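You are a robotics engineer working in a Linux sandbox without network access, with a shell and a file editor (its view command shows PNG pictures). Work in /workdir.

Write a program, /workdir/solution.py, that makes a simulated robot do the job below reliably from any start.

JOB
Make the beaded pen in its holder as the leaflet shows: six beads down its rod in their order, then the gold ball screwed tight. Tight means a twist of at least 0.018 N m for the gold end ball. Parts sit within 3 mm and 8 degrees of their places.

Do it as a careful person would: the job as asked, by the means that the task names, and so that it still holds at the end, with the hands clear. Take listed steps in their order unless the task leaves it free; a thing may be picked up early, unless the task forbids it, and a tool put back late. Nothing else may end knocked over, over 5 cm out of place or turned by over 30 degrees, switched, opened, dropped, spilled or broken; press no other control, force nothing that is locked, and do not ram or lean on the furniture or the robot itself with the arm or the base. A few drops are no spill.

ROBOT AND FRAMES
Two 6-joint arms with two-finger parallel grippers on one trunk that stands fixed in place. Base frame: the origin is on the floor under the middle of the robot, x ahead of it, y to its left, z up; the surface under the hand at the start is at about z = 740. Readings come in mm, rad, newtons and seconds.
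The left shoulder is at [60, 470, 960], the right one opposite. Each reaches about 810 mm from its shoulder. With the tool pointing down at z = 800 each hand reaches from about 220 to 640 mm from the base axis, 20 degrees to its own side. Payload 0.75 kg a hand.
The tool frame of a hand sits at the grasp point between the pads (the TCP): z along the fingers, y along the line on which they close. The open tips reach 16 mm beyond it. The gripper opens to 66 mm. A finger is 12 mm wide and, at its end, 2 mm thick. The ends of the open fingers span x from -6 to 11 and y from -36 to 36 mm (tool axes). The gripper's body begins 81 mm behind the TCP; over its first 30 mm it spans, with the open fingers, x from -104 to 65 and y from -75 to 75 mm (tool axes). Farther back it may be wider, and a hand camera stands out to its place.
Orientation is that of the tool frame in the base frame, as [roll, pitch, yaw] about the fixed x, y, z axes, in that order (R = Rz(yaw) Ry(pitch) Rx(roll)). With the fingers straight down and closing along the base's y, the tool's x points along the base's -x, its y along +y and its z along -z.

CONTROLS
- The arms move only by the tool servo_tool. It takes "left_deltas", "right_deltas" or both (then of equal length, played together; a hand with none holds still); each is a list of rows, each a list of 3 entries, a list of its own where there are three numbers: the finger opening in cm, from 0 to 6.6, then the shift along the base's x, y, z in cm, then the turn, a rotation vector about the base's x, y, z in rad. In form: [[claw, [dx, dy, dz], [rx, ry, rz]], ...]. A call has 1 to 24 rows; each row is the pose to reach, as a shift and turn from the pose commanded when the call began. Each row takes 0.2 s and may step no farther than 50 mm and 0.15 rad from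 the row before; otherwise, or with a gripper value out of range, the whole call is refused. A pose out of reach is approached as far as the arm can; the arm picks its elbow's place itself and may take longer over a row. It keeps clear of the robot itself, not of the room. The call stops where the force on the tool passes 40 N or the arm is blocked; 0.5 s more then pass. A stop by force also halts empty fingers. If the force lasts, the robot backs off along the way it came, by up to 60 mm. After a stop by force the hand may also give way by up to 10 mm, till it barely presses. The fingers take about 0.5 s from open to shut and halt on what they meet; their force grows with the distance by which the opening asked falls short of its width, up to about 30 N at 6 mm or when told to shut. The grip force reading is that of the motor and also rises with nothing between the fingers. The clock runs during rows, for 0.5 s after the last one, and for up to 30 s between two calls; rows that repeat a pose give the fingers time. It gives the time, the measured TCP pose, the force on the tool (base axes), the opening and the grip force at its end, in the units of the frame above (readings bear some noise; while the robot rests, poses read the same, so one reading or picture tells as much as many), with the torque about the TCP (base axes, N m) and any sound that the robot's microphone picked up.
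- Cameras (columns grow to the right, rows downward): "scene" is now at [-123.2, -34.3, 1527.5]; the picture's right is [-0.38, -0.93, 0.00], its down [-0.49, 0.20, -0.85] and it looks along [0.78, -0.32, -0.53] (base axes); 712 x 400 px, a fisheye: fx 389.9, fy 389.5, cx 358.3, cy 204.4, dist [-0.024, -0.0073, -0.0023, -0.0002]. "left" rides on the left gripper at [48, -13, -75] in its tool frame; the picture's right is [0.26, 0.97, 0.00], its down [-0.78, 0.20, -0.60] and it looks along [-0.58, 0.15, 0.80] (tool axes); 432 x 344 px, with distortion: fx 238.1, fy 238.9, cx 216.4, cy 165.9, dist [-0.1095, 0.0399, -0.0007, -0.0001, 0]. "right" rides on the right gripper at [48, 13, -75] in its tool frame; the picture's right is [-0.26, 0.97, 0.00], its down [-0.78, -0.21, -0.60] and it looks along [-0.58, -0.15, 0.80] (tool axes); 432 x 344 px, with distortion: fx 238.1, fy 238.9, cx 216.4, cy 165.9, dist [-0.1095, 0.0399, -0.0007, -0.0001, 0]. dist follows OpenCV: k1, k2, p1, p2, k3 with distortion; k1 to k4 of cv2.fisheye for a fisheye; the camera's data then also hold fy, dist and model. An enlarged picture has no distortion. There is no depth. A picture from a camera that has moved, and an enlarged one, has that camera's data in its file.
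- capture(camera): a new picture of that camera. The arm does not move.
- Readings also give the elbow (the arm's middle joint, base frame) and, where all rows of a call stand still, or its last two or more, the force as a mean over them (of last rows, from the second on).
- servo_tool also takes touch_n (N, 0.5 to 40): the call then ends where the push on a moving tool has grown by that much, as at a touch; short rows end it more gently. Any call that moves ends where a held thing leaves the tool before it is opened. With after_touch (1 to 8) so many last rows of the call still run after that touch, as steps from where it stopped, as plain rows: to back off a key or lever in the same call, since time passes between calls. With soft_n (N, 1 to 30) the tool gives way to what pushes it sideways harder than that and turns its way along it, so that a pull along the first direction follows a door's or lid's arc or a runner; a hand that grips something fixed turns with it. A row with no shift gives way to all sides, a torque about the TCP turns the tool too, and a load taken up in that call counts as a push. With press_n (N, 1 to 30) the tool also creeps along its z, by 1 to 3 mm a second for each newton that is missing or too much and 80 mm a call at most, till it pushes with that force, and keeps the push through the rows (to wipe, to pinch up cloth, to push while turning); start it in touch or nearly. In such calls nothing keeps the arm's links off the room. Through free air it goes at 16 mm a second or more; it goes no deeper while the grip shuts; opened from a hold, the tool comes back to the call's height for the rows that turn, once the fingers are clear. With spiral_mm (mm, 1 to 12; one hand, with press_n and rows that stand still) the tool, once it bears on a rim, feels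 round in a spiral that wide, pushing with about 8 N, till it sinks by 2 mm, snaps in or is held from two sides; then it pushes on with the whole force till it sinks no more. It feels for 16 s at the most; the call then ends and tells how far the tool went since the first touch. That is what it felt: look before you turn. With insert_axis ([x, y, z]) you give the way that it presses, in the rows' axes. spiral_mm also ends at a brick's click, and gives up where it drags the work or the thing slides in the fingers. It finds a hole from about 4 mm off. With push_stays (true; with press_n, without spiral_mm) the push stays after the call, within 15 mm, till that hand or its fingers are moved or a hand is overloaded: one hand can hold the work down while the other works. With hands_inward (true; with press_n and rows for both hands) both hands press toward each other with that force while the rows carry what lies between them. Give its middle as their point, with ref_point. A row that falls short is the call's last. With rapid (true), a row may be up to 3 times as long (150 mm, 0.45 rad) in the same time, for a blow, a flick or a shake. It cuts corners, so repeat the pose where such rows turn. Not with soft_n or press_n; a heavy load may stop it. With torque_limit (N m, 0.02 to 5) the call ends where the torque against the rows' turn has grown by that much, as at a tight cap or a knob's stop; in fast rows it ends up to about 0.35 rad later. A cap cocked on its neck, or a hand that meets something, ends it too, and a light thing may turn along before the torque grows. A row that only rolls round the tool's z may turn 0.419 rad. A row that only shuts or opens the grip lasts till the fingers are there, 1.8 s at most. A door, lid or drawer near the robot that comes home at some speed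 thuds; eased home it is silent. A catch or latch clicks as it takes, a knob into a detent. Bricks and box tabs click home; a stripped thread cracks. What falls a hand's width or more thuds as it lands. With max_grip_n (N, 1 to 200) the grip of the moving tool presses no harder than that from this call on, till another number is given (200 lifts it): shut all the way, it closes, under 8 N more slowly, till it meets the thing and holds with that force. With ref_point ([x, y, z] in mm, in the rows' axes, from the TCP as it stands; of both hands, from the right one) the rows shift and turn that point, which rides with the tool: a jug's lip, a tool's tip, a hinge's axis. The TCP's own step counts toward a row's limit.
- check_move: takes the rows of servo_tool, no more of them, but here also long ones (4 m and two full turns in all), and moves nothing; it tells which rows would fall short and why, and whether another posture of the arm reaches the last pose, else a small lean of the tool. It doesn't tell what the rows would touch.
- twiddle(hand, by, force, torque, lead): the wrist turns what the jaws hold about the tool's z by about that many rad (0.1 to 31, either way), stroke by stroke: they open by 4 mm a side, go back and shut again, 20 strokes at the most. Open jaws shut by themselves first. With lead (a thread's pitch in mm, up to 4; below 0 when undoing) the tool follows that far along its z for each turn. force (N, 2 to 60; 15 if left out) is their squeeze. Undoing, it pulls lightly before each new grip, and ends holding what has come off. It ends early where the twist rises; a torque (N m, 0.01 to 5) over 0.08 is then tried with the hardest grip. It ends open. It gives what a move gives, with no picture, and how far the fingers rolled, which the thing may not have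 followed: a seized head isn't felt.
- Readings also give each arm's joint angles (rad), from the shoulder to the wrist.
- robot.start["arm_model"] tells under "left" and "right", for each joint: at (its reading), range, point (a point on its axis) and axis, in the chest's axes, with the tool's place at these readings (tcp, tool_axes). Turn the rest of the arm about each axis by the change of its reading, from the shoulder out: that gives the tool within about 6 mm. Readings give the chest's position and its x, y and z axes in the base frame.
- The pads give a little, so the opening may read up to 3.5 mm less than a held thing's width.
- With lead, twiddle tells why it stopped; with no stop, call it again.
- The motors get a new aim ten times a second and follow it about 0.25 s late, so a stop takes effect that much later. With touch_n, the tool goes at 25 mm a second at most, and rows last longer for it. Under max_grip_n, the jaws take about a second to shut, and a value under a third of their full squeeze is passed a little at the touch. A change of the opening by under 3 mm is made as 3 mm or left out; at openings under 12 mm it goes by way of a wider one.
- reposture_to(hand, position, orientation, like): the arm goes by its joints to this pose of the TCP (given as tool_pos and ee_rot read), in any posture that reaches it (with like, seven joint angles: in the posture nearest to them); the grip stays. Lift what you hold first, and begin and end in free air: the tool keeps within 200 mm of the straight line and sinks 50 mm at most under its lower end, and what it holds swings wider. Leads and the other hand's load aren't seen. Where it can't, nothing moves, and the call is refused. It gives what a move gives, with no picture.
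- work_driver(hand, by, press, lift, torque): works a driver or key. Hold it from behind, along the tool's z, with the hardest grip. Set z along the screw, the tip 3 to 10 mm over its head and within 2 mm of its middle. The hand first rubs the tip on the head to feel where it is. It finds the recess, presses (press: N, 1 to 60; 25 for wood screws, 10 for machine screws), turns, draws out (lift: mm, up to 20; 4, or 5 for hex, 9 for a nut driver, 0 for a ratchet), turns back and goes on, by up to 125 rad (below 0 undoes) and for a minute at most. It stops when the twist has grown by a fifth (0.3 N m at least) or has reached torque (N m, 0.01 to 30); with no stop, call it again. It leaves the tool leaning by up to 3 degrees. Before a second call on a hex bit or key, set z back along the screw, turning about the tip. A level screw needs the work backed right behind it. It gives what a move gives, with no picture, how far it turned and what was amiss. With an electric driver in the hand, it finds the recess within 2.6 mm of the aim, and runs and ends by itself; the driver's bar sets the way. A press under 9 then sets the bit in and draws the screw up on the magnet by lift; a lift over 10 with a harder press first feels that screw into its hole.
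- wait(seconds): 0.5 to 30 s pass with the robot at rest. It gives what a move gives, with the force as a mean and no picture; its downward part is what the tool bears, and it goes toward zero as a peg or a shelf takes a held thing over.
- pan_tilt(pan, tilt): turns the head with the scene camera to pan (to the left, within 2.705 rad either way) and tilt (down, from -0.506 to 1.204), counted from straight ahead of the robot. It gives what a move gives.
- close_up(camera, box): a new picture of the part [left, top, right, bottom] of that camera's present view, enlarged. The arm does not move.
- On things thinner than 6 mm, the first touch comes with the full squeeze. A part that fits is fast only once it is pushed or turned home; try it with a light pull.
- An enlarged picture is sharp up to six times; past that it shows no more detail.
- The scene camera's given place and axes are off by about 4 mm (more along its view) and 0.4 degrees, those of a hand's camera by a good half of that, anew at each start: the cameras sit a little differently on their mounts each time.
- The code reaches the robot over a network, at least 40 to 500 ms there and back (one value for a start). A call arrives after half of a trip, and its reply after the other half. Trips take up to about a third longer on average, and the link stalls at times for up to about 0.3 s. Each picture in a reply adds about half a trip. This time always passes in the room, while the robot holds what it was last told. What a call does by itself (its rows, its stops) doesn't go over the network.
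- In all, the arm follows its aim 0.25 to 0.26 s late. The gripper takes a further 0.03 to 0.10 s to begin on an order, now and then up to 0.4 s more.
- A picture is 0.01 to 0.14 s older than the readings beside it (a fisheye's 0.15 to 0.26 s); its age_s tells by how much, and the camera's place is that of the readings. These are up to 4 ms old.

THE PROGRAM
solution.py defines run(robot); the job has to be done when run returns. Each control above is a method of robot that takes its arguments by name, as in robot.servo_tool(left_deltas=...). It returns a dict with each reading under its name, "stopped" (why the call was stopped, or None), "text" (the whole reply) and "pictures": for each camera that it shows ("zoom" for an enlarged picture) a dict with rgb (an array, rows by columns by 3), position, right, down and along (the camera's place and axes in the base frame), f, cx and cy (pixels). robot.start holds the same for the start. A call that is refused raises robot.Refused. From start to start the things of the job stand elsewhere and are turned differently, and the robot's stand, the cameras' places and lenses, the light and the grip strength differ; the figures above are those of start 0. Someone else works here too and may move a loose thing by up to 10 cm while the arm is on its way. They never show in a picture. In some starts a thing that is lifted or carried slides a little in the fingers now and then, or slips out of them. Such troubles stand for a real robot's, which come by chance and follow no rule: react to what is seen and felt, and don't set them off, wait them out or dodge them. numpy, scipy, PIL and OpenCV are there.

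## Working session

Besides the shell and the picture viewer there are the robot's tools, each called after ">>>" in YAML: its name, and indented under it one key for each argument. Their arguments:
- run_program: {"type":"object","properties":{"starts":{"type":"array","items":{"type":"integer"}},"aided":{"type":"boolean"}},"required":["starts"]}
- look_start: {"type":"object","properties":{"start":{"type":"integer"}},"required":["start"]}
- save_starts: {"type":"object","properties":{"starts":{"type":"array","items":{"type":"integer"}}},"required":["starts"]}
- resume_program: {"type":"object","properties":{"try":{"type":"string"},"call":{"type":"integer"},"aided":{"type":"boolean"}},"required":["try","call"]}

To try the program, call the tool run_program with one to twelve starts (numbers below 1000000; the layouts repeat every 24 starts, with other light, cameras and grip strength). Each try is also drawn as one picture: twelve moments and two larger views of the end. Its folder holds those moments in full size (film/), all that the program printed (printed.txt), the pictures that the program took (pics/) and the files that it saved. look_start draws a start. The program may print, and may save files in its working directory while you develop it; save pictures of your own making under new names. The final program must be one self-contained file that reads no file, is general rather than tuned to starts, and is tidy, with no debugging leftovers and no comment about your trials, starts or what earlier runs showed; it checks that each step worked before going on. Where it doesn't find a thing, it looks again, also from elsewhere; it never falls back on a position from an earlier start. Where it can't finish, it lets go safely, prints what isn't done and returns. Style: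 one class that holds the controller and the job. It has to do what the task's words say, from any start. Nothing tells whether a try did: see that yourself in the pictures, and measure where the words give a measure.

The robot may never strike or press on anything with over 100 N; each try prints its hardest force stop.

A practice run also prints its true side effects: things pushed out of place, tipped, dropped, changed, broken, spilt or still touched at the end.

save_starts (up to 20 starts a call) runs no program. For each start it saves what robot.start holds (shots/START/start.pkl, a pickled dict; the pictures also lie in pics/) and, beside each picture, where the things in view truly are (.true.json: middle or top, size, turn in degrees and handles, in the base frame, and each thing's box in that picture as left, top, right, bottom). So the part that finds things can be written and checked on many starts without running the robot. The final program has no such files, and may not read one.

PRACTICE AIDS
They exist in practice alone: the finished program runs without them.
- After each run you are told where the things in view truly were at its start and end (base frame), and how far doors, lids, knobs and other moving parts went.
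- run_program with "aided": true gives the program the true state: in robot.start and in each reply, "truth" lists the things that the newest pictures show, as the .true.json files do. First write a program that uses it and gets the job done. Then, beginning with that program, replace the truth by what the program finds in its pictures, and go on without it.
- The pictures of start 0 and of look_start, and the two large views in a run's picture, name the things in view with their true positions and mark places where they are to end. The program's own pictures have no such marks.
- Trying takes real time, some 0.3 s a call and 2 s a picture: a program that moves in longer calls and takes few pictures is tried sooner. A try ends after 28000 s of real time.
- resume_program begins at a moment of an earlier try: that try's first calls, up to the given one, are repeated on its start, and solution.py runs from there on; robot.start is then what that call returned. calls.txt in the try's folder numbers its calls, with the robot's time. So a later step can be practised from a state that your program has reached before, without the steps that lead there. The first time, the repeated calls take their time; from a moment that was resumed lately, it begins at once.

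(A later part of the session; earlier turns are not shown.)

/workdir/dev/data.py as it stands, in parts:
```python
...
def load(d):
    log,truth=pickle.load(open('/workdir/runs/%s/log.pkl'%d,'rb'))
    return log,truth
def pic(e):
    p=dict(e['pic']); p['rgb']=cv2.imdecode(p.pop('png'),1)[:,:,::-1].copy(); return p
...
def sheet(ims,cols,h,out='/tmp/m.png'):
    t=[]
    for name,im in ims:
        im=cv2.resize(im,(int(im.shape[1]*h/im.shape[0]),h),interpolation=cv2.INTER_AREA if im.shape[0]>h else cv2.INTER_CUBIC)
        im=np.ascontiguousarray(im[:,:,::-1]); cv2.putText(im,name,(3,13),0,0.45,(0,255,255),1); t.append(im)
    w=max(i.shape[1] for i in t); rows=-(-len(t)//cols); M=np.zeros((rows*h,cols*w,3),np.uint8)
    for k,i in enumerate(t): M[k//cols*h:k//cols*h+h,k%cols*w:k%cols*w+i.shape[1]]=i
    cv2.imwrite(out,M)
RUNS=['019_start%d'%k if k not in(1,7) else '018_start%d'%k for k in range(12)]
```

View /tmp/m.png

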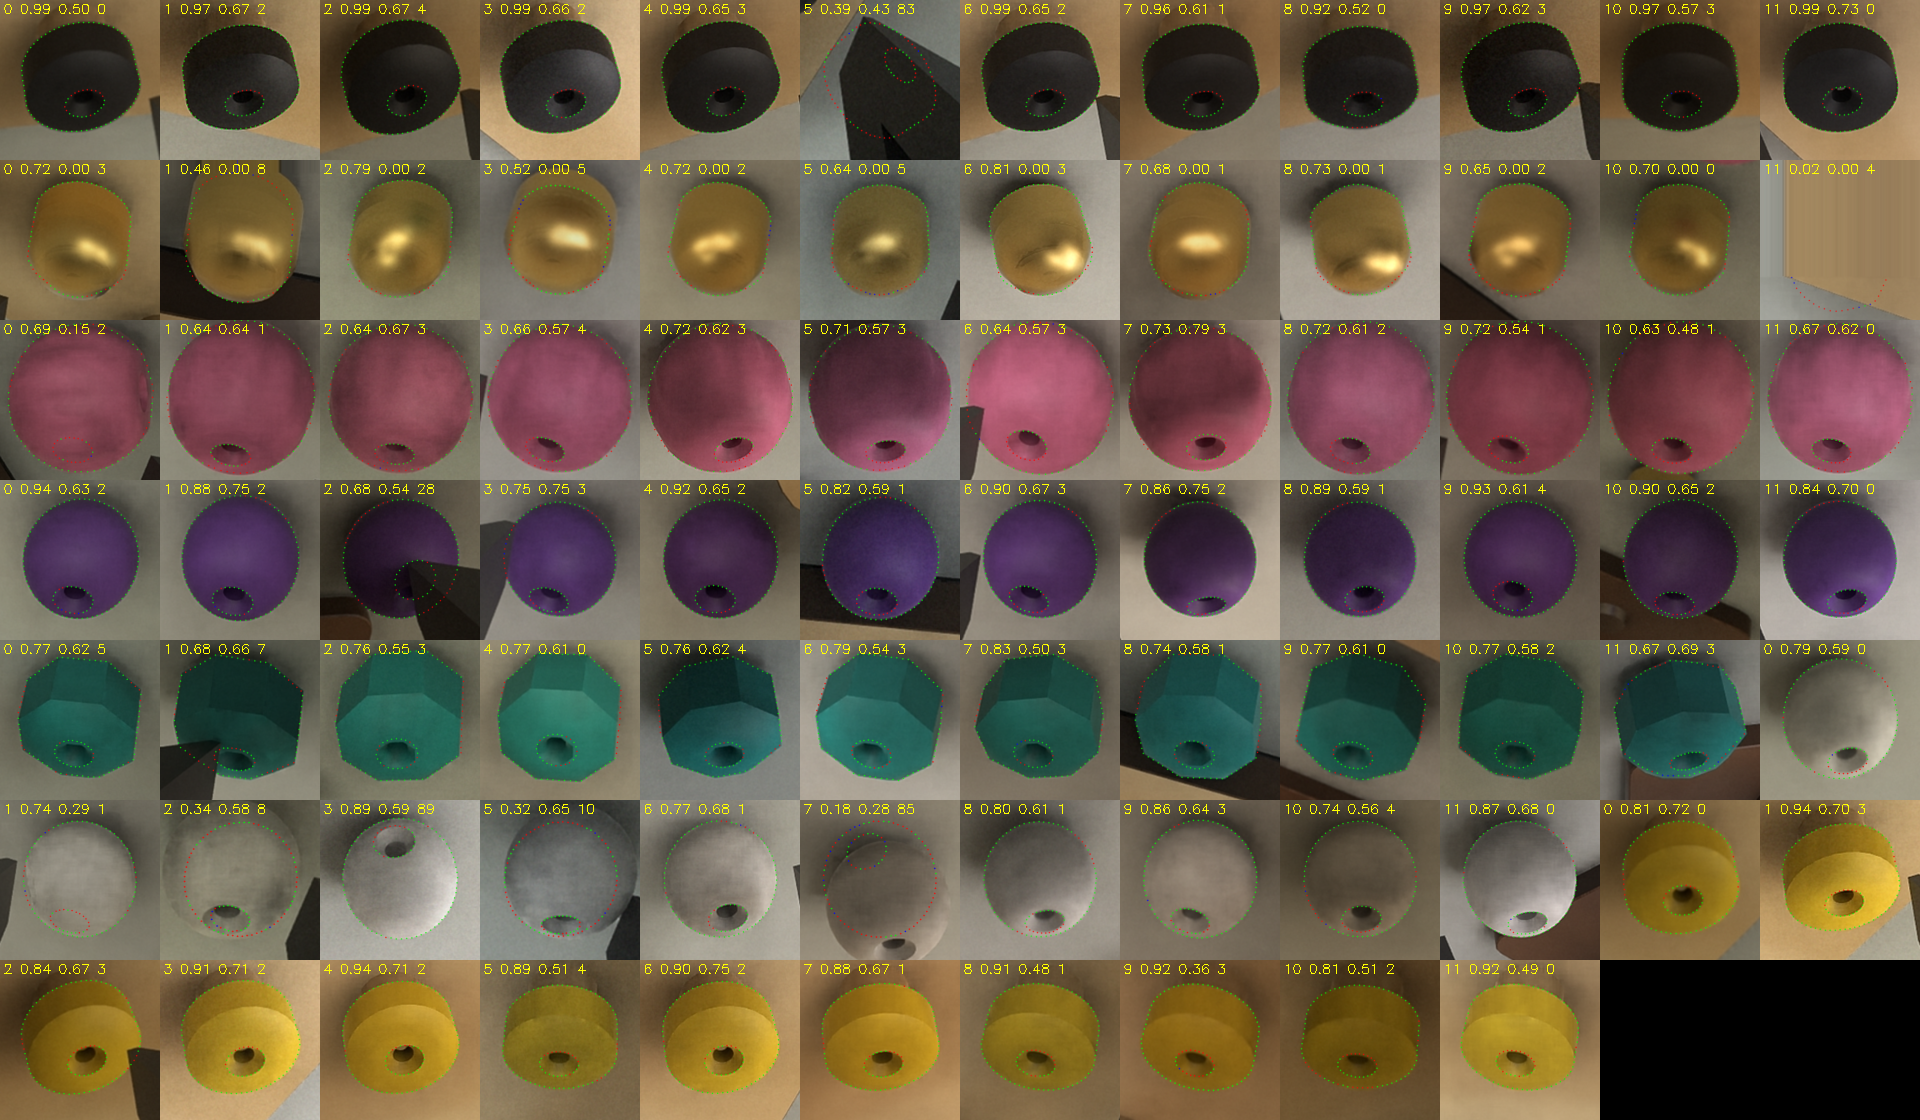

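```bash
cd /workdir && ls . dev runs | head -100 && cat dev/core0.py
```

```text
.:
dev
pics
runs
shots
solution.py
start0

dev:
__pycache__
core0.py
data.py
fing.py
last.sh
lib.py
mont.py
plot.py
t_fit.py
vis0.py

runs:
002_start1
003_start0
004_start0
005_start0
006_start0
007_start0
008_start0
009_start0
009_start9
010_start0
011_start0
011_start1
011_start10
011_start11
011_start2
011_start3
011_start4
011_start5
011_start6
011_start7
011_start8
011_start9
012_start9
013_start0
014_start0
015_start0
016_start0
017_start3
018_start0
018_start1
018_start10
018_start11
018_start2
018_start3
018_start4
018_start5
018_start6
018_start7
018_start8
018_start9
019_start0
019_start10
019_start11
019_start2
019_start3
019_start4
019_start5
019_start6
019_start8
019_start9
from types import SimpleNamespace as Record
import cv2
import numpy as np
from scipy.spatial.transform import Rotation

UP = np.array([0.0, 0.0, 1.0])
TABLE = 740.0
SHOULDER = {"left": np.array([60.0, 470.0, 960.0]), "right": np.array([60.0, -470.0, 960.0])}
SIDE = {"left": -1, "right": 1}
UPPER_ARM, FOREARM, HAND, ELBOW_KINK = 305.85, 300.0, 199.7, 0.196
JOINT_LOW = np.array([-2.9, -1.2, 0.15, -2.6, 0.25, -2.95])
JOINT_HIGH = np.array([2.9, 1.19, 2.6, 2.6, 2.1, 2.95])
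PARKED = np.array([0.15, -0.05, 1.45, 0.0, 1.3, 0.0])

def unit(v):
    return np.asarray(v, float) / np.linalg.norm(v)

def turn(axis, angle):
    c, s = np.cos(angle), np.sin(angle)
    return np.array({"x": [[1, 0, 0], [0, c, -s], [0, s, c]], "y": [[c, 0, s], [0, 1, 0], [-s, 0, c]],
                     "z": [[c, -s, 0], [s, c, 0], [0, 0, 1]]}[axis], float)

def rotvec(R):
    return Rotation.from_matrix(R).as_rotvec()

def leaning(heading, tilt):
    return turn("z", heading) @ turn("y", -tilt) @ np.diag([-1.0, 1.0, -1.0])

def forward(hand, q):
    s = SIDE[hand]
    waist = turn("z", s * q[0])
    fore = waist @ turn("y", q[1] + q[2] - np.pi / 2)
    elbow = SHOULDER[hand] + waist @ turn("y", q[1] + ELBOW_KINK) @ UP * UPPER_ARM
    R = fore @ turn("x", s * q[3]) @ turn("y", q[4]) @ turn("x", s * q[5]) @ turn("y", np.pi / 2)
    return elbow + FOREARM * fore[:, 0] + HAND * R[:, 2], R, elbow

def inverse(hand, p, R):
    w = p - HAND * R[:, 2] - SHOULDER[hand]
    span, heading = np.linalg.norm(w), np.arctan2(w[1], w[0])
    if not 150 < span < UPPER_ARM + FOREARM:
        return None
    bend = np.pi - np.arccos((UPPER_ARM**2 + FOREARM**2 - span**2) / (2 * UPPER_ARM * FOREARM))
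    lift = np.arccos(w[2] / span) - np.arccos((UPPER_ARM**2 + span**2 - FOREARM**2) / (2 * UPPER_ARM * span))
    M = (turn("z", heading) @ turn("y", lift + bend - np.pi / 2)).T @ R
    swing, flex = np.arctan2(M[1, 2], -M[2, 2]), np.arccos(np.clip(M[0, 2], -1, 1))
    N = (turn("x", swing) @ turn("y", flex)).T @ M
    s = SIDE[hand]
    return np.array([s * heading, lift - ELBOW_KINK, bend + ELBOW_KINK, s * swing, flex, s * np.arctan2(N[1, 0], -N[2, 0])])

def comfortable(q):
    return q is not None and np.all(q > JOINT_LOW) and np.all(q < JOINT_HIGH) and q[2] > ELBOW_KINK + 0.33

def hand_spheres(hand, opening):
    fingers = []
    for back in (1, 5, 10, 17, 26, 38, 52, 66):
        r = min(1 + 0.23 * back, 13)
        spread = max(6 + 0.31 * back - r, 0)
        fingers += [(3 + i * spread, side * (opening / 2 + r), 16 - back, r) for i in (-1, 0, 1) for side in (-1, 1)]
    body = [(3 + x, y, -93, 17) for x in (-7, 7) for y in range(-60, 61, 20)]
    body += [(48, 13 * SIDE[hand], -75, 15), (30, 10 * SIDE[hand], -85, 9), (-45, 0, -125, 18)]
    body += [(x, y, z, 20) for x, z in ((-72, -120), (-96, -108)) for y in (-7, 7)]
    body += [(0, 0, z, 34) for z in (-122, -148, -174, -200)]
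    return np.array(fingers), np.array(body, float)

def gap(spheres, obstacles):
    """obstacle rows: x, y, half length, half width, yaw, corner radius, top"""
    if not len(obstacles):
        return np.inf
    o = np.asarray(obstacles, float)
    d = spheres[:, None, :2] - o[:, :2]
    c, s = np.cos(o[:, 4]), np.sin(o[:, 4])
    a, b = np.abs(d[..., 0] * c + d[..., 1] * s) - o[:, 2], np.abs(d[..., 1] * c - d[..., 0] * s) - o[:, 3]
    beside = np.hypot(np.maximum(a, 0), np.maximum(b, 0)) + np.minimum(np.maximum(a, b), 0) - o[:, 5]
    above = spheres[:, 2:3] - o[:, 6]
    apart = np.hypot(np.maximum(beside, 0), np.maximum(above, 0)) + np.minimum(np.maximum(beside, above), 0)
    return float((apart - spheres[:, 3:4]).min())

def project(pic, points):
    d = np.asarray(points, float) - pic["position"]
    x = np.stack([d @ pic["right"], d @ pic["down"]], -1) / (d @ pic["along"])[..., None]
    r = np.linalg.norm(x, axis=-1, keepdims=True) + 1e-12
    if pic.get("model") == "fisheye":
        t = np.arctan(r)
        x = x * t / r * (1 + sum(k * t ** (2 * i + 2) for i, k in enumerate(pic["dist"])))
    elif pic.get("model") == "radial":
        x = x * (1 + pic["dist"][0] * r**2 + pic["dist"][1] * r**4)
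    return x * [pic["f"], pic.get("fy", pic["f"])] + [pic["cx"], pic["cy"]]

class Core:
    def __init__(self, robot):
        self.robot = robot
        self.reading = robot.start
        self.aim = {h: self.joints(h) for h in SIDE}
        self.opening = {h: 66.0 for h in SIDE}
        self.views = dict(robot.start["pictures"])
        self.mount = {}
        for h in SIDE:
            p, R = self.pose(h)
            v = self.views[h]
            self.mount[h] = {k: (v[k] - p * (k == "position")) @ R for k in ("position", "right", "down", "along")}
        self.obstacles = []

    def pose(self, hand):
        return np.array(self.reading[hand + "_tool_pos"]), Rotation.from_euler("xyz", self.reading[hand + "_ee_rot"]).as_matrix()

    def joints(self, hand):
        return np.array(self.reading[hand + "_joint angles"])[[0, 1, 3, 4, 5, 6]]

    def play(self, scripts, **options):
        n = max(len(s) for s in scripts.values())
        for first in range(0, n, 24):
            rows = {}
            for hand, script in scripts.items():
                p0, R0, _ = forward(hand, self.aim[hand])
                rows[hand + "_deltas"] = []
                for i in range(first, min(first + 24, n)):
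                    self.aim[hand], self.opening[hand] = script[min(i, len(script) - 1)]
                    p, R, _ = forward(hand, self.aim[hand])
                    rows[hand + "_deltas"].append([self.opening[hand] / 10, ((p - p0) / 10).tolist(), rotvec(R @ R0.T).tolist()])
            self.reading = self.robot.servo_tool(**rows, **options)
            if self.reading["stopped"] or any("out of reach" in key for key in self.reading):
                print("stopped", self.reading["stopped"], [k for k in self.reading if "reach" in k])
                self.aim.update({h: self.joints(h) for h in scripts})
                return False
        return True

    def script(self, hand, stops, pace=44.0, opening=None):
        stops = [self.aim[hand], *stops]
        qs = np.concatenate([np.linspace(a, b, 20) for a, b in zip(stops, stops[1:])])
        poses = [forward(hand, q) for q in qs]
        cost = [max(np.linalg.norm(b[0] - a[0]) / pace, np.linalg.norm(rotvec(b[1] @ a[1].T)) / 0.135) + 1e-9
                for a, b in zip(poses, poses[1:])]
        done = np.concatenate([[0], np.cumsum(cost)])
        marks = np.linspace(0, done[-1], int(done[-1]) + 2)[1:]
        opening = self.opening[hand] if opening is None else opening
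        return [(np.array([np.interp(m, done, qs[:, j]) for j in range(6)]), opening) for m in marks]

    def placed(self, hand, q, opening):
        p, R, elbow = forward(hand, q)
        fingers, body = (np.c_[p + s[:, :3] @ R.T, s[:, 3]] for s in hand_spheres(hand, opening))
        wrist = p - HAND * R[:, 2]
        arm = [(*(wrist + (elbow - wrist) * t), 42) for t in (0.13, 0.27, 0.42, 0.6)]
        return fingers, np.vstack([body, arm])

    def route(self, hand, goal, opening):
        start, best = self.aim[hand], None
        def raised(q, by):
            return q + by * np.array([0, -1, 0, 0, 0.6, 0])
        def needed(q, z):
            return max(z - forward(hand, q)[0][2], 0) / 480
        options = [[goal]]
        for z in (850, 985):
            a, b = raised(start, needed(start, z)), raised(goal, needed(goal, z))
            options += [[a, goal], [b, goal], [a, b, goal]]
        def room(q):
            return gap(np.vstack(self.placed(hand, q, opening)), self.obstacles + [(0, 0, 9e3, 9e3, 0, 0, TABLE)])
        ends = room(start), room(goal)
        for stops in options:
            qs = np.concatenate([np.linspace(a, b, int(np.abs(b - a).max() / 0.05) + 2) for a, b in zip([start] + stops, stops)])
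            ps = np.array([forward(hand, q)[0] for q in qs])
            wanted = np.minimum(30, np.minimum(ends[0] - 1 + 0.1 * np.linalg.norm(ps - ps[0], axis=1), ends[1] - 1 + 0.1 * np.linalg.norm(ps - ps[-1], axis=1)))
            spare = min(room(q) - w for q, w in zip(qs, wanted))
            if spare >= 0:
                return stops
            if best is None or spare > best[0]:
                best = spare, stops
        print("tight route", best[0])
        return best[1]

    def travel(self, hand, goal, opening=None, pace=44.0):
        opening = self.opening[hand] if opening is None else opening
        return self.play({hand: self.script(hand, self.route(hand, goal, opening), pace, opening)})

    def look(self, camera, centre, radius):
        view = self.views[camera]
        if camera != "scene":
            p, R = self.pose(camera)
            view = dict(view, **{k: R @ v + p * (k == "position") for k, v in self.mount[camera].items()})
        u = project(view, centre)
        half = radius * view["f"] / np.linalg.norm(centre - view["position"])
        h, w = view["rgb"].shape[:2]
        half = min(half, h / 2)
        u = np.clip(u, half, [w - half, h - half])
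        reply = self.robot.close_up(camera=camera, box=[float(x) for x in (*(u - half), *(u + half))])
        self.last = reply
        return reply["pictures"]["zoom"]
```

```bash
cd /workdir && cat dev/vis0.py dev/data.py dev/t_fit.py && cat solution.py
```

```text
import sys; sys.path.insert(0,'/workdir/dev')
from core0 import *
from scipy.ndimage import gaussian_filter1d
def arc(radius, half, n=7):
    a = np.linspace(0, np.arcsin(half / radius), n)
    return np.c_[radius * np.cos(a), radius * np.sin(a)]
def solid(profile, sides, tint, shade, mouth=3.25):
    a=np.arange(sides)*2*np.pi/sides
    v=np.array([(r*np.cos(t),r*np.sin(t),s*z) for r,z in profile for s in(-1,1) for t in a])
    return Record(vertices=v,profile=profile,sides=sides,tint=np.array(tint),shade=shade,radius=profile[0][0],half=profile[-1][1],mouth=mouth,
                  ball=float(np.mean([max(r*np.cos(t)+z*np.sin(t) for r,z in profile) for t in np.linspace(0,np.pi/2,10)])))
ROUND=arc(9.5,8.5)
FLAT=[(9.5,3.0),(6.5,5)]
PARTS={
 'whit':solid(ROUND,32,(.335,.33),(.5,3)),
 'teal':solid([(10.5,4),(6,7.5)],8,(.15,.421),(.1,1.3)),
 'blac':solid(FLAT,32,(.337,.328),(0,.5)),
 'pink':solid([(12,2),(11,5.5),(8.5,8.7),(5.5,10.5)],32,(.439,.238),(.25,2)),
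 'yell':solid(FLAT,32,(.486,.406),(.25,2)),
 'purp':solid(ROUND,32,(.324,.215),(.1,1.3)),
 'gold':solid([(8,4.5),(4.5,8)],32,(.445,.361),(.15,3),mouth=0)}
def sample(image,u):
    u=np.asarray(u,np.float32); flat=u.reshape(-1,u.shape[-2],2)
    out=cv2.remap(image,flat,None,cv2.INTER_LINEAR,borderMode=cv2.BORDER_REPLICATE)
    return out.reshape(u.shape[:-1]+image.shape[2:])
def ray(pic,u):
    u=np.asarray(u,float)
    d=pic['along']+((u[...,:1]-pic['cx'])*pic['right']+(u[...,1:]-pic['cy'])*pic['down'])/pic['f']
    return d/np.linalg.norm(d,axis=-1,keepdims=True)
def prepare(pic):
    """white-balanced copy: grey = the table"""
    rgb=cv2.GaussianBlur(pic['rgb'].astype(np.float32),(0,0),0.7)+2
    px=rgb[::4,::4].reshape(-1,3); total=px.sum(1)
    grey=px[(np.ptp(px,axis=1)<0.13*total)&(total>210)]
    pic['tone']=rgb/(np.median(grey,0) if len(grey)>100 else np.float32([140,133,118]))
    return pic
def likeness(tone,part):
    shade=tone.mean(-1); d=tone[...,:2]/(3*shade[...,None])-part.tint
    away=part.tint-1/3; n=np.linalg.norm(away)
    if n>0.05:
        away=away/n; along=d@away; d=d-along[...,None]*away*np.where(along>0,0.75,0.45)[...,None]
    return (np.exp(-(d**2).sum(-1)/(2*0.025**2))*np.clip((shade-part.shade[0])/0.1+1,0,1)*np.clip((part.shade[1]-shade)/0.1,0,1)).astype(np.float32)
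def facing(pic,centre,scale,n):
    d=centre-pic['position']; dist=np.linalg.norm(d); d=d/dist; r=unit(pic['right']-d*(pic['right']@d))
    v=dict(position=pic['position'],right=r,down=np.cross(d,r),along=d,f=scale*dist,cx=n/2,cy=n/2)
    u=project(pic,pic['position']+ray(v,np.stack(np.meshgrid(np.arange(n),np.arange(n)),-1)))
    v['tone']=sample(cv2.GaussianBlur(pic['tone'],(0,0),max(0.6*pic['f']/v['f'],0.5)),u)
    return v
def roundness(tone,radius,floor):
    g=np.sqrt(tone); gx,gy=cv2.Sobel(g,cv2.CV_32F,1,0)/8,cv2.Sobel(g,cv2.CV_32F,0,1)/8
    xx,yy,xy=(gx*gx).sum(2),(gy*gy).sum(2),(gx*gy).sum(2); n=xx+yy+floor**2
    k=int(radius*1.2+3); Y,X=np.mgrid[-k:k+1,-k:k+1].astype(np.float32); q=np.hypot(X,Y)+1e-6
    w=np.exp(-0.5*((q-radius)/(0.5+0.03*radius))**2); w/=w.sum()*q*q
    return cv2.filter2D((xx-yy)/n,-1,w*(X*X-Y*Y))+cv2.filter2D(2*xy/n,-1,w*2*X*Y)
def spot(pic,part,centre,span):
    scale=2.5; v=facing(pic,centre,scale,int(2*scale*(span+15))); like=likeness(v['tone'],part); best=(-1,)
    for r in part.ball*scale*np.arange(0.84,1.25,0.05):
        k=int(0.8*r); disc=cv2.getStructuringElement(cv2.MORPH_ELLIPSE,(2*k+1,2*k+1)).astype(np.float32)
        s=roundness(v['tone'],r,0.008)*cv2.filter2D(like,-1,disc/disc.sum())
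        _,m,_,u=cv2.minMaxLoc(s)
        if m>best[0]: best=(m,u,r)
    m,u,r=best
    return pic['position']+ray(v,u)*part.ball/np.sin(np.arctan(r/v['f'])),m
def hull_points(pic,P,n):
    u=project(pic,P); idx=cv2.convexHull(u.astype(np.float32),returnPoints=False)[:,0]; idx=np.append(idx,idx[0])
    step=np.diff(u[idx],axis=0); length=np.linalg.norm(step,axis=1)+1e-9; at=np.concatenate([[0],np.cumsum(length)])
    marks=(np.arange(n)+0.5)/n*at[-1]; k=np.searchsorted(at,marks)-1; t=((marks-at[k])/length[k])[:,None]
    return P[idx[k]]*(1-t)+P[idx[k+1]]*t, (step/length[:,None])[k][:,::-1]*[1,-1]
def circle(centre,axis,radius,n):
    a=unit(np.cross(axis,[0.3,0.9,0.1])); t=np.arange(n)[:,None]*2*np.pi/n
    return centre+radius*(a*np.cos(t)+np.cross(axis,a)*np.sin(t))
def edges(pic,u,normals,reach,part=None):
    """offset (px) and strength of the best colour step along each normal"""
    s=np.arange(-reach-6,reach+6.1,0.5); across=normals[:,::-1]*[1,-1]
    grid=u[:,None,None]+s[:,None]*normals[:,None,None]+np.array([-2.4,-1.2,0,1.2,2.4])[:,None,None]*across[:,None,None]
    tone=sample(pic['tone'],grid).mean(1); g=np.sqrt(tone)
    step=np.linalg.norm(gaussian_filter1d(g,1.6,1,order=1)-0.8*gaussian_filter1d(g,6,1,order=1),axis=2)*2
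    merit=np.minimum(step,0.02+0.1*step)*np.exp(-0.5*(s/(0.8*reach))**2)
    if part is not None:
        like=likeness(tone,part); merit=merit*(0.15+np.roll(like,6,1))*(1.4-np.roll(like,-6,1))
    peak=(step>=np.roll(step,1,1))&(step>np.roll(step,-1,1))&(np.abs(s)<=reach)
    i=np.arange(len(u)); k=np.clip((merit*peak).argmax(1),1,len(s)-2)
    a,b,c=step[i,k-1],step[i,k],step[i,k+1]
    h,w=pic['tone'].shape[:2]; inside=(u>3).all(1)&(u<[w-4,h-4]).all(1)
    return s[k]+0.25*(a-c)/np.minimum(a-2*b+c,-1e-9)*peak[i,k],b*peak[i,k]*inside
def shift_per_mm(pic,P,normals):
    d=P-pic['position']; z=d@pic['along']; n=normals[:,:1]*pic['right']+normals[:,1:]*pic['down']
    return (n-((n*d).sum(1)/z)[:,None]*pic['along'])*(pic['f']/z)[:,None]
def fit(pic,part,centre,R,hidden=None,reaches=(1.6,1.0,0.6,0.4,0.3),trust=0.3):
    scale=pic['f']/((centre-pic['position'])@pic['along']); R0=R; c0=centre
    for reach in reaches:
        P,N=hull_points(pic,centre+part.vertices@R.T,72); n=len(P)
        reach=max(reach*scale,2); off,strength=edges(pic,project(pic,P),N,reach,part)
        seen=~hidden(P) if hidden else np.ones(n,bool)
        facing_=R[:,2]@unit(pic['position']-centre); axis=R[:,2]*np.sign(facing_)
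        if part.mouth and abs(facing_)>0.3:
            M,NM=hull_points(pic,circle(centre+axis*part.half,axis,part.mouth,24),24)
            o2,s2=edges(pic,project(pic,M),NM,min(reach,0.5*scale))
            P,N,off,strength=np.vstack([P,M]),np.vstack([N,NM]),np.r_[off,o2],np.r_[strength,s2]
            seen=np.r_[seen,~hidden(M) if hidden else np.ones(24,bool)]
        J=shift_per_mm(pic,P,N); J=np.c_[J,np.cross(P-centre,J)]
        base=seen*strength**2/(strength**2+0.006**2); x=np.zeros(6)
        prior=np.array([1/15]*3+[1/trust]*3)**2*0.5; pull=np.r_[c0-centre,rotvec(R0@R.T)]
        for width in (0.6,0.4,0.25,0.25):
            w=base/(1+((off-J@x)/(width*reach))**2)**2
            H=(J.T*w)@J+np.diag(prior); x=np.linalg.solve(H,(J.T*w)@off+prior*pull)
        centre=centre+x[:3]; R=Rotation.from_rotvec(x[3:]).as_matrix()@R
    res=off-J@x; good=base*np.exp(-0.5*(res/(0.3+0.08*scale))**2)
    return Record(centre=centre,R=R,score=good[:n].sum()/max(seen[:n].sum(),20),hole=good[n:].sum()/24,res=res/scale,P=P,w=base,n=n,off=off,N=N)
def upright(axis,spin=0.):
    a=unit(np.cross(axis,[0.3,0.9,0.1])); return np.c_[a,np.cross(axis,a),axis]@turn('z',spin)
def hole_axis(pic,part,centre,near=None,within=4):
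    """direction in which a bead's mouth shows best"""
    k=np.arange(5000)+0.5; z=1-2*k/5000; axes=np.c_[np.sqrt(1-z*z)*np.cos(k*2.39996),np.sqrt(1-z*z)*np.sin(k*2.39996),z]
    view=unit(pic['position']-centre); keep=axes@view>0.3
    if near is not None: keep&=np.abs(axes@near)>np.cos(min(within,np.pi/2))
    axes=axes[keep]
    if not len(axes): return near,0.
    a=np.cross(axes,view+1e-3); a/=np.linalg.norm(a,axis=1,keepdims=True); b=np.cross(axes,a); t=np.arange(24)[:,None]*np.pi/12
    spokes=a[:,None]*np.cos(t)+b[:,None]*np.sin(t); mouth=centre+axes[:,None]*part.half
    g=np.log(pic['tone'].mean(2))
    ring=lambda r: sample(g,project(pic,mouth+spokes*r))
    inner,outer,far=ring(part.mouth-0.4),ring(part.mouth+0.4),ring(part.mouth+1.0)
    s=np.sqrt(np.abs(inner-outer)+0.01).mean(1)-np.sqrt(np.abs(far-outer)+0.01).mean(1)
    return axes[s.argmax()],float(s.max())
def draw(pic,f,colour=(255,0,0)):
    im=cv2.resize(pic['rgb'],None,fx=2,fy=2,interpolation=cv2.INTER_CUBIC)
    for u,w,r in zip(project(pic,f.P),f.w,f.res): cv2.circle(im,tuple(np.round(u*2+.5).astype(int)),1,(0,255,0) if w>.3 and abs(r)<.15 else colour if w>0 else (0,0,255),-1)
    c=project(pic,f.centre)*2; s=int(2*14*pic['f']/np.linalg.norm(f.centre-pic['position']))
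    return cv2.getRectSubPix(im,(2*s,2*s),tuple(float(x) for x in c))
import pickle,cv2,numpy as np,sys
sys.path.insert(0,'/workdir/dev')
from scipy.spatial.transform import Rotation
def load(d):
    log,truth=pickle.load(open('/workdir/runs/%s/log.pkl'%d,'rb'))
    return log,truth
def pic(e):
    p=dict(e['pic']); p['rgb']=cv2.imdecode(p.pop('png'),1)[:,:,::-1].copy(); return p
def pose(e,h=None):
    h=h or e['cam']; return np.array(e['read'][h+'_tool_pos']),Rotation.from_euler('xyz',e['read'][h+'_ee_rot']).as_matrix()
def sheet(ims,cols,h,out='/tmp/m.png'):
    t=[]
    for name,im in ims:
        im=cv2.resize(im,(int(im.shape[1]*h/im.shape[0]),h),interpolation=cv2.INTER_AREA if im.shape[0]>h else cv2.INTER_CUBIC)
        im=np.ascontiguousarray(im[:,:,::-1]); cv2.putText(im,name,(3,13),0,0.45,(0,255,255),1); t.append(im)
    w=max(i.shape[1] for i in t); rows=-(-len(t)//cols); M=np.zeros((rows*h,cols*w,3),np.uint8)
    for k,i in enumerate(t): M[k//cols*h:k//cols*h+h,k%cols*w:k%cols*w+i.shape[1]]=i
    cv2.imwrite(out,M)
RUNS=['019_start%d'%k if k not in(1,7) else '018_start%d'%k for k in range(12)]
import sys; sys.path.insert(0,'/workdir/dev')
from data import *
from vis0 import *
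import time
np.set_printoptions(precision=2,suppress=True,linewidth=160)
ims=[];out=[]
for k in range(12):
    log,truth=load(RUNS[k])
    for e in log:
        if e['name'][:4] not in('far_','near'): continue
        n=e['name'][-4:]; part=PARTS[n]; t=[t for t in e['truth'] if t['name']==e['part']]; t=t[0] if t else truth[e['part']]; c=np.array(t['centre'])
        p=prepare(pic(e)); t0=time.time(); c1,m=spot(p,part,c,24)
        if m<0.2: print('none',k,e['name'],m); continue
        axes=[UP]
        if part.mouth:
            f=fit(p,part,c1,upright(UP),reaches=(1.6,1.0)); c1=f.centre
            a,s=hole_axis(p,part,c1); axes.append(a)
        fs=[fit(p,part,c1,upright(a,sp)) for a in axes for sp in((0,.26,.52) if part.sides==8 else (0,))]
        f=max(fs,key=lambda f:f.score+f.hole)
        out.append((k,e['name'],n,f,c,t['tilt'],m,s if part.mouth else 0))
        if e['name'][:4]=='near': ims.append((n,k,'%d %.2f %.2f %d'%(k,f.score,f.hole,np.degrees(np.arccos(abs(f.R[2,2])))),draw(p,f)))
print(time.time()-t0)
pickle.dump(out,open('/tmp/fits.pkl','wb'))
ims.sort(key=lambda x:x[:2]); sheet([x[2:] for x in ims],12,160)
for n in PARTS:
    o=[x for x in out if x[2]==n]; print(n,'spot',np.percentile([x[6] for x in o],[0,10,50]),'score',np.percentile([x[3].score for x in o],[0,10,50]),'hole',np.percentile([x[3].hole for x in o],[0,10,50]),np.percentile([x[7] for x in o],[0,10,50]))
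E=np.array([x[3].centre-x[4] for x in out if x[3].score>.5]); print('seen-true',E.mean(0),E.std(0),np.abs(E).max(0))
import sys,pickle; sys.path.insert(0,'/workdir/dev')
from core0 import *
NAMES=['white round bead','teal faceted bead','black flat bead','pink ribbed bead','yellow flat bead','purple round bead','gold end ball']
def run(robot):
    c=Core(robot); log=[]; truth={}
    def keep(name,reply,key,**k):
        pic=dict(reply['pictures'][key]); pic['png']=cv2.imencode('.png',pic.pop('rgb')[:,:,::-1])[1]
        for t in reply.get('truth') or []:
            truth[t['name']+(str(t['centre'][1]//200) if 'board' in t['name'] else '')]=t
        log.append(dict(name=name,pic=pic,read={a:b for a,b in c.reading.items() if a not in('pictures','text','truth','arm_model')},truth=reply.get('truth'),aim=dict(c.aim),**k))
    def snap(cam,name,**k):
        r=robot.capture(camera=cam); keep(name,r,cam,cam=cam,**k)
        if cam=='scene': c.views[cam]=r['pictures'][cam]
    def zoom(cam,P,rad,name,**k): c.look(cam,np.array(P,float),rad); keep(name,c.last,'zoom',cam=cam,**k)
    import json,glob
    for k in range(12):
        st=pickle.load(open('/workdir/shots/%d/start.pkl'%k,'rb'))
        if np.allclose(st['left_tool_pos'],robot.start['left_tool_pos'],atol=1):
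            for f in glob.glob('/workdir/shots/%d/pics/*.true.json'%k):
                for t in json.load(open(f))['things']: truth[t['name']+(str(t['centre'][1]//200) if 'board' in t['name'] else '')]=t
    robot.pan_tilt(pan=0.03,tilt=0.85)
    c.play({h:c.script(h,[PARKED],opening=36) for h in SIDE})
    snap('scene','scene')
    for i,y in enumerate((260,-180)): zoom('scene',[480,y,745],290,'tile%d'%i)
    pen=np.array(truth['pink pen blank']['centre']); tip=np.array([pen[0],pen[1],913.])
    zoom('scene',pen,150,'pen')
    def obstacles(skip):
        o=[(pen[0],pen[1],0,0,0,8,916),(pen[0],pen[1],0,0,0,20,796),(pen[0],pen[1],25,45,0,0,750),(pen[0]+1250,0,1000,2000,0,0,1010)]
        for n,t in truth.items():
            if 'board' in n: o.append((*t['centre'][:2],80,52,np.radians(t['yaw']),0,752))
            elif n!=skip and('bead' in n or 'ball' in n): o.append((*t['centre'][:2],0,0,0,t['size'][0]/2,t['foot_top_z'][1]))
        return o
    c.obstacles=obstacles('')
    plan={'left':[],'right':[]}
    for n in NAMES:
        if n not in truth: continue
        b=np.array(truth[n]['centre']); best=None; obs=obstacles(n); low=[o for o in obs if o[6]>b[2]-5]
        for h in SIDE:
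            rad=np.arctan2(*(b-SHOULDER[h])[1::-1])
            for da in np.radians(np.arange(-90,91,15)):
                for tilt in np.radians([10,20,25,30,35,40]):
                    R=leaning(rad+da,tilt); p=b-R@[3,0,11]; q=inverse(h,p,R); q1=inverse(h,p-45*R[:,2],R); q2=inverse(h,p+24*UP,R)
                    if not(comfortable(q) and comfortable(q1) and comfortable(q2)): continue
                    f,bd=c.placed(h,q,36); gf,gb=gap(f,low),gap(bd,obs)
                    cost=abs(da)+3*abs(tilt-0.52)+max(8-gf,0)*0.5+max(28-gb,0)*0.2+2*max(0.45-q[4],0)+max(0.8-q[2],0)
                    if best is None or cost<best[0]: best=cost,h,q1,q2,np.degrees(da),np.degrees(tilt),gf,gb
        print(n[:6],best[1],np.round([best[0],*best[4:]],1))
        if best[-1]>12: plan[best[1]].append((n,b,best[2],best[3]))
    for h in SIDE:
        for op in (36,16):
            c.play({h:[(c.aim[h],op)]*3}); p,R=c.pose(h); zoom(h,p+R@[3,0,5],32,'fing%d'%op)
        for n,b,q1,q2 in plan[h]:
            c.travel(h,q1,36); snap(h,'full_'+n[:4]); zoom(h,b,38,'far_'+n[:4],part=n)
            c.play({h:c.script(h,[q2])}); zoom(h,b,30,'near_'+n[:4],part=n)
        rad=np.arctan2(*(tip-SHOULDER[h])[1::-1]); R=leaning(rad,0.52); p=tip+35*UP-R@[3,0,11]; q=inverse(h,p,R)
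        if comfortable(q):
            c.travel(h,q,18); snap(h,'full_rod')
            for k,roll in enumerate((0,-0.7,0.7,0)):
                c.play({h:c.script(h,[q+[0,0,0,0,0,roll]])}); zoom(h,tip-20*UP,45,'rod%d'%k)
            for k,y in enumerate((-22,22)):
                c.play({h:c.script(h,[inverse(h,p+R[:,1]*y,R)])}); zoom(h,tip-20*UP,45,'rod%d'%(k+4))
        c.travel(h,PARKED)
    pickle.dump((log,truth),open('log.pkl','wb'))
```

View /workdir/start0/pics/000_scene.png

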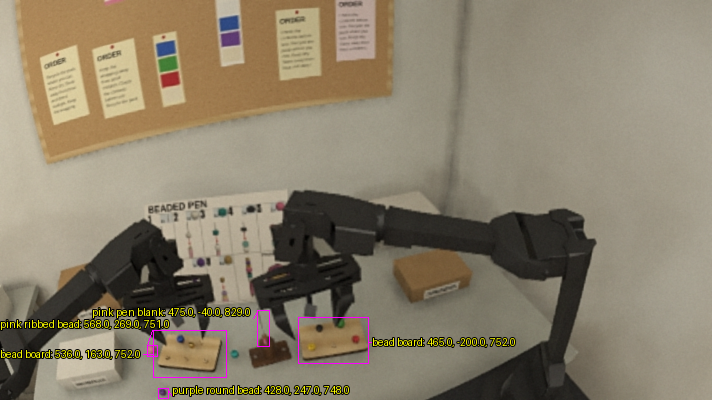

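```bash
cd /workdir && cat > /tmp/a.py <<'E'
import sys; sys.path.insert(0,'/workdir/dev')
from data import *
log,truth=load(RUNS[0])
ims=[(e['name'],pic(e)['rgb']) for e in log if e['name'] in('tile0','tile1')]
sheet(ims,2,712)
for k,t in truth.items(): print(k,t)
E
python3 /tmp/a.py | cut -c1-330
```

```text
white round bead {'name': 'white round bead', 'centre': [358.0, 69.0, 748.0], 'size': [19.0, 19.0, 17.0], 'yaw': -112.0, 'tilt': 0, 'foot_top_z': [740.0, 757.0]}
teal faceted bead {'name': 'teal faceted bead', 'centre': [498.0, 46.0, 747.0], 'size': [21.0, 21.0, 15.0], 'yaw': 81.0, 'tilt': 0, 'foot_top_z': [740.0, 755.0]}
black flat bead {'name': 'black flat bead', 'centre': [497.0, -178.0, 763.0], 'size': [19.0, 19.0, 10.0], 'yaw': -100.0, 'tilt': 0, 'foot_top_z': [758.0, 768.0]}
pink ribbed bead {'name': 'pink ribbed bead', 'centre': [568.0, 269.0, 751.0], 'size': [24.0, 24.0, 21.0], 'yaw': -20.0, 'tilt': 90, 'foot_top_z': [735.0, 767.0]}
yellow flat bead {'name': 'yellow flat bead', 'centre': [447.0, -142.0, 763.0], 'size': [19.0, 19.0, 10.0], 'yaw': -100.0, 'tilt': 0, 'foot_top_z': [758.0, 768.0]}
purple round bead {'name': 'purple round bead', 'centre': [428.0, 247.0, 748.0], 'size': [19.0, 19.0, 17.0], 'yaw': 2.0, 'tilt': 0, 'foot_top_z': [740.0, 757.0]}
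gold end ball {'name': 'gold end ball', 'centre': [548.0, 152.0, 760.0], 'size': [16.0, 16.0, 16.0], 'yaw': -100.0, 'tilt': 0, 'foot_top_z': [752.0, 768.0]}
pink pen blank {'name': 'pink pen blank', 'centre': [475.0, -40.0, 829.0], 'size': [12.0, 14.0, 168.0], 'yaw': -90.0, 'tilt': 0, 'foot_top_z': [745.0, 913.0]}
bead board0.0 {'name': 'bead board', 'centre': [536.0, 163.0, 752.0], 'size': [160.0, 104.0, 24.0], 'yaw': -110.0, 'tilt': 0, 'foot_top_z': [740.0, 764.0]}
blue faceted bead {'name': 'blue faceted bead', 'centre': [572.0, 179.0, 765.0], 'size': [21.0, 21.0, 15.0], 'yaw': -110.0, 'tilt': 0, 'foot_top_z': [758.0, 773.0]}
red round bead {'name': 'red round bead', 'centre': [429.0, -249.0, 766.0], 'size': [19.0, 19.0, 17.0], 'yaw': -100.0, 'tilt': 0, 'foot_top_z': [758.0, 775.0]}
bead board-1.0 {'name': 'bead board', 'centre': [465.0, -200.0, 752.0], 'size': [160.0, 104.0, 24.0], 'yaw': -100.0, 'tilt': 0, 'foot_top_z': [740.0, 764.0]}
green ribbed bead {'name': 'green ribbed bead', 'centre': [488.0, -232.0, 769.0], 'size': [24.0, 24.0, 21.0], 'yaw': -100.0, 'tilt': 0, 'foot_top_z': [758.0, 779.0]}
white supply box {'name': 'white supply box', 'centre': [550.0, 460.0, 767.0], 'size': [190.0, 130.0, 55.0], 'yaw': -87.0, 'tilt': 0, 'foot_top_z': [740.0, 795.0]}
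brown supply box {'name': 'brown supply box', 'centre': [560.0, -540.0, 767.0], 'size': [190.0, 130.0, 55.0], 'yaw': -94.0, 'tilt': 0, 'foot_top_z': [740.0, 795.0]}
leaflet {'name': 'leaflet', 'centre': [777.0, 20.0, 873.0], 'size': [420.0, 193.0, 265.0], 'yaw': -102.0, 'tilt': 0, 'foot_top_z': [740.0, 1005.0]}
```

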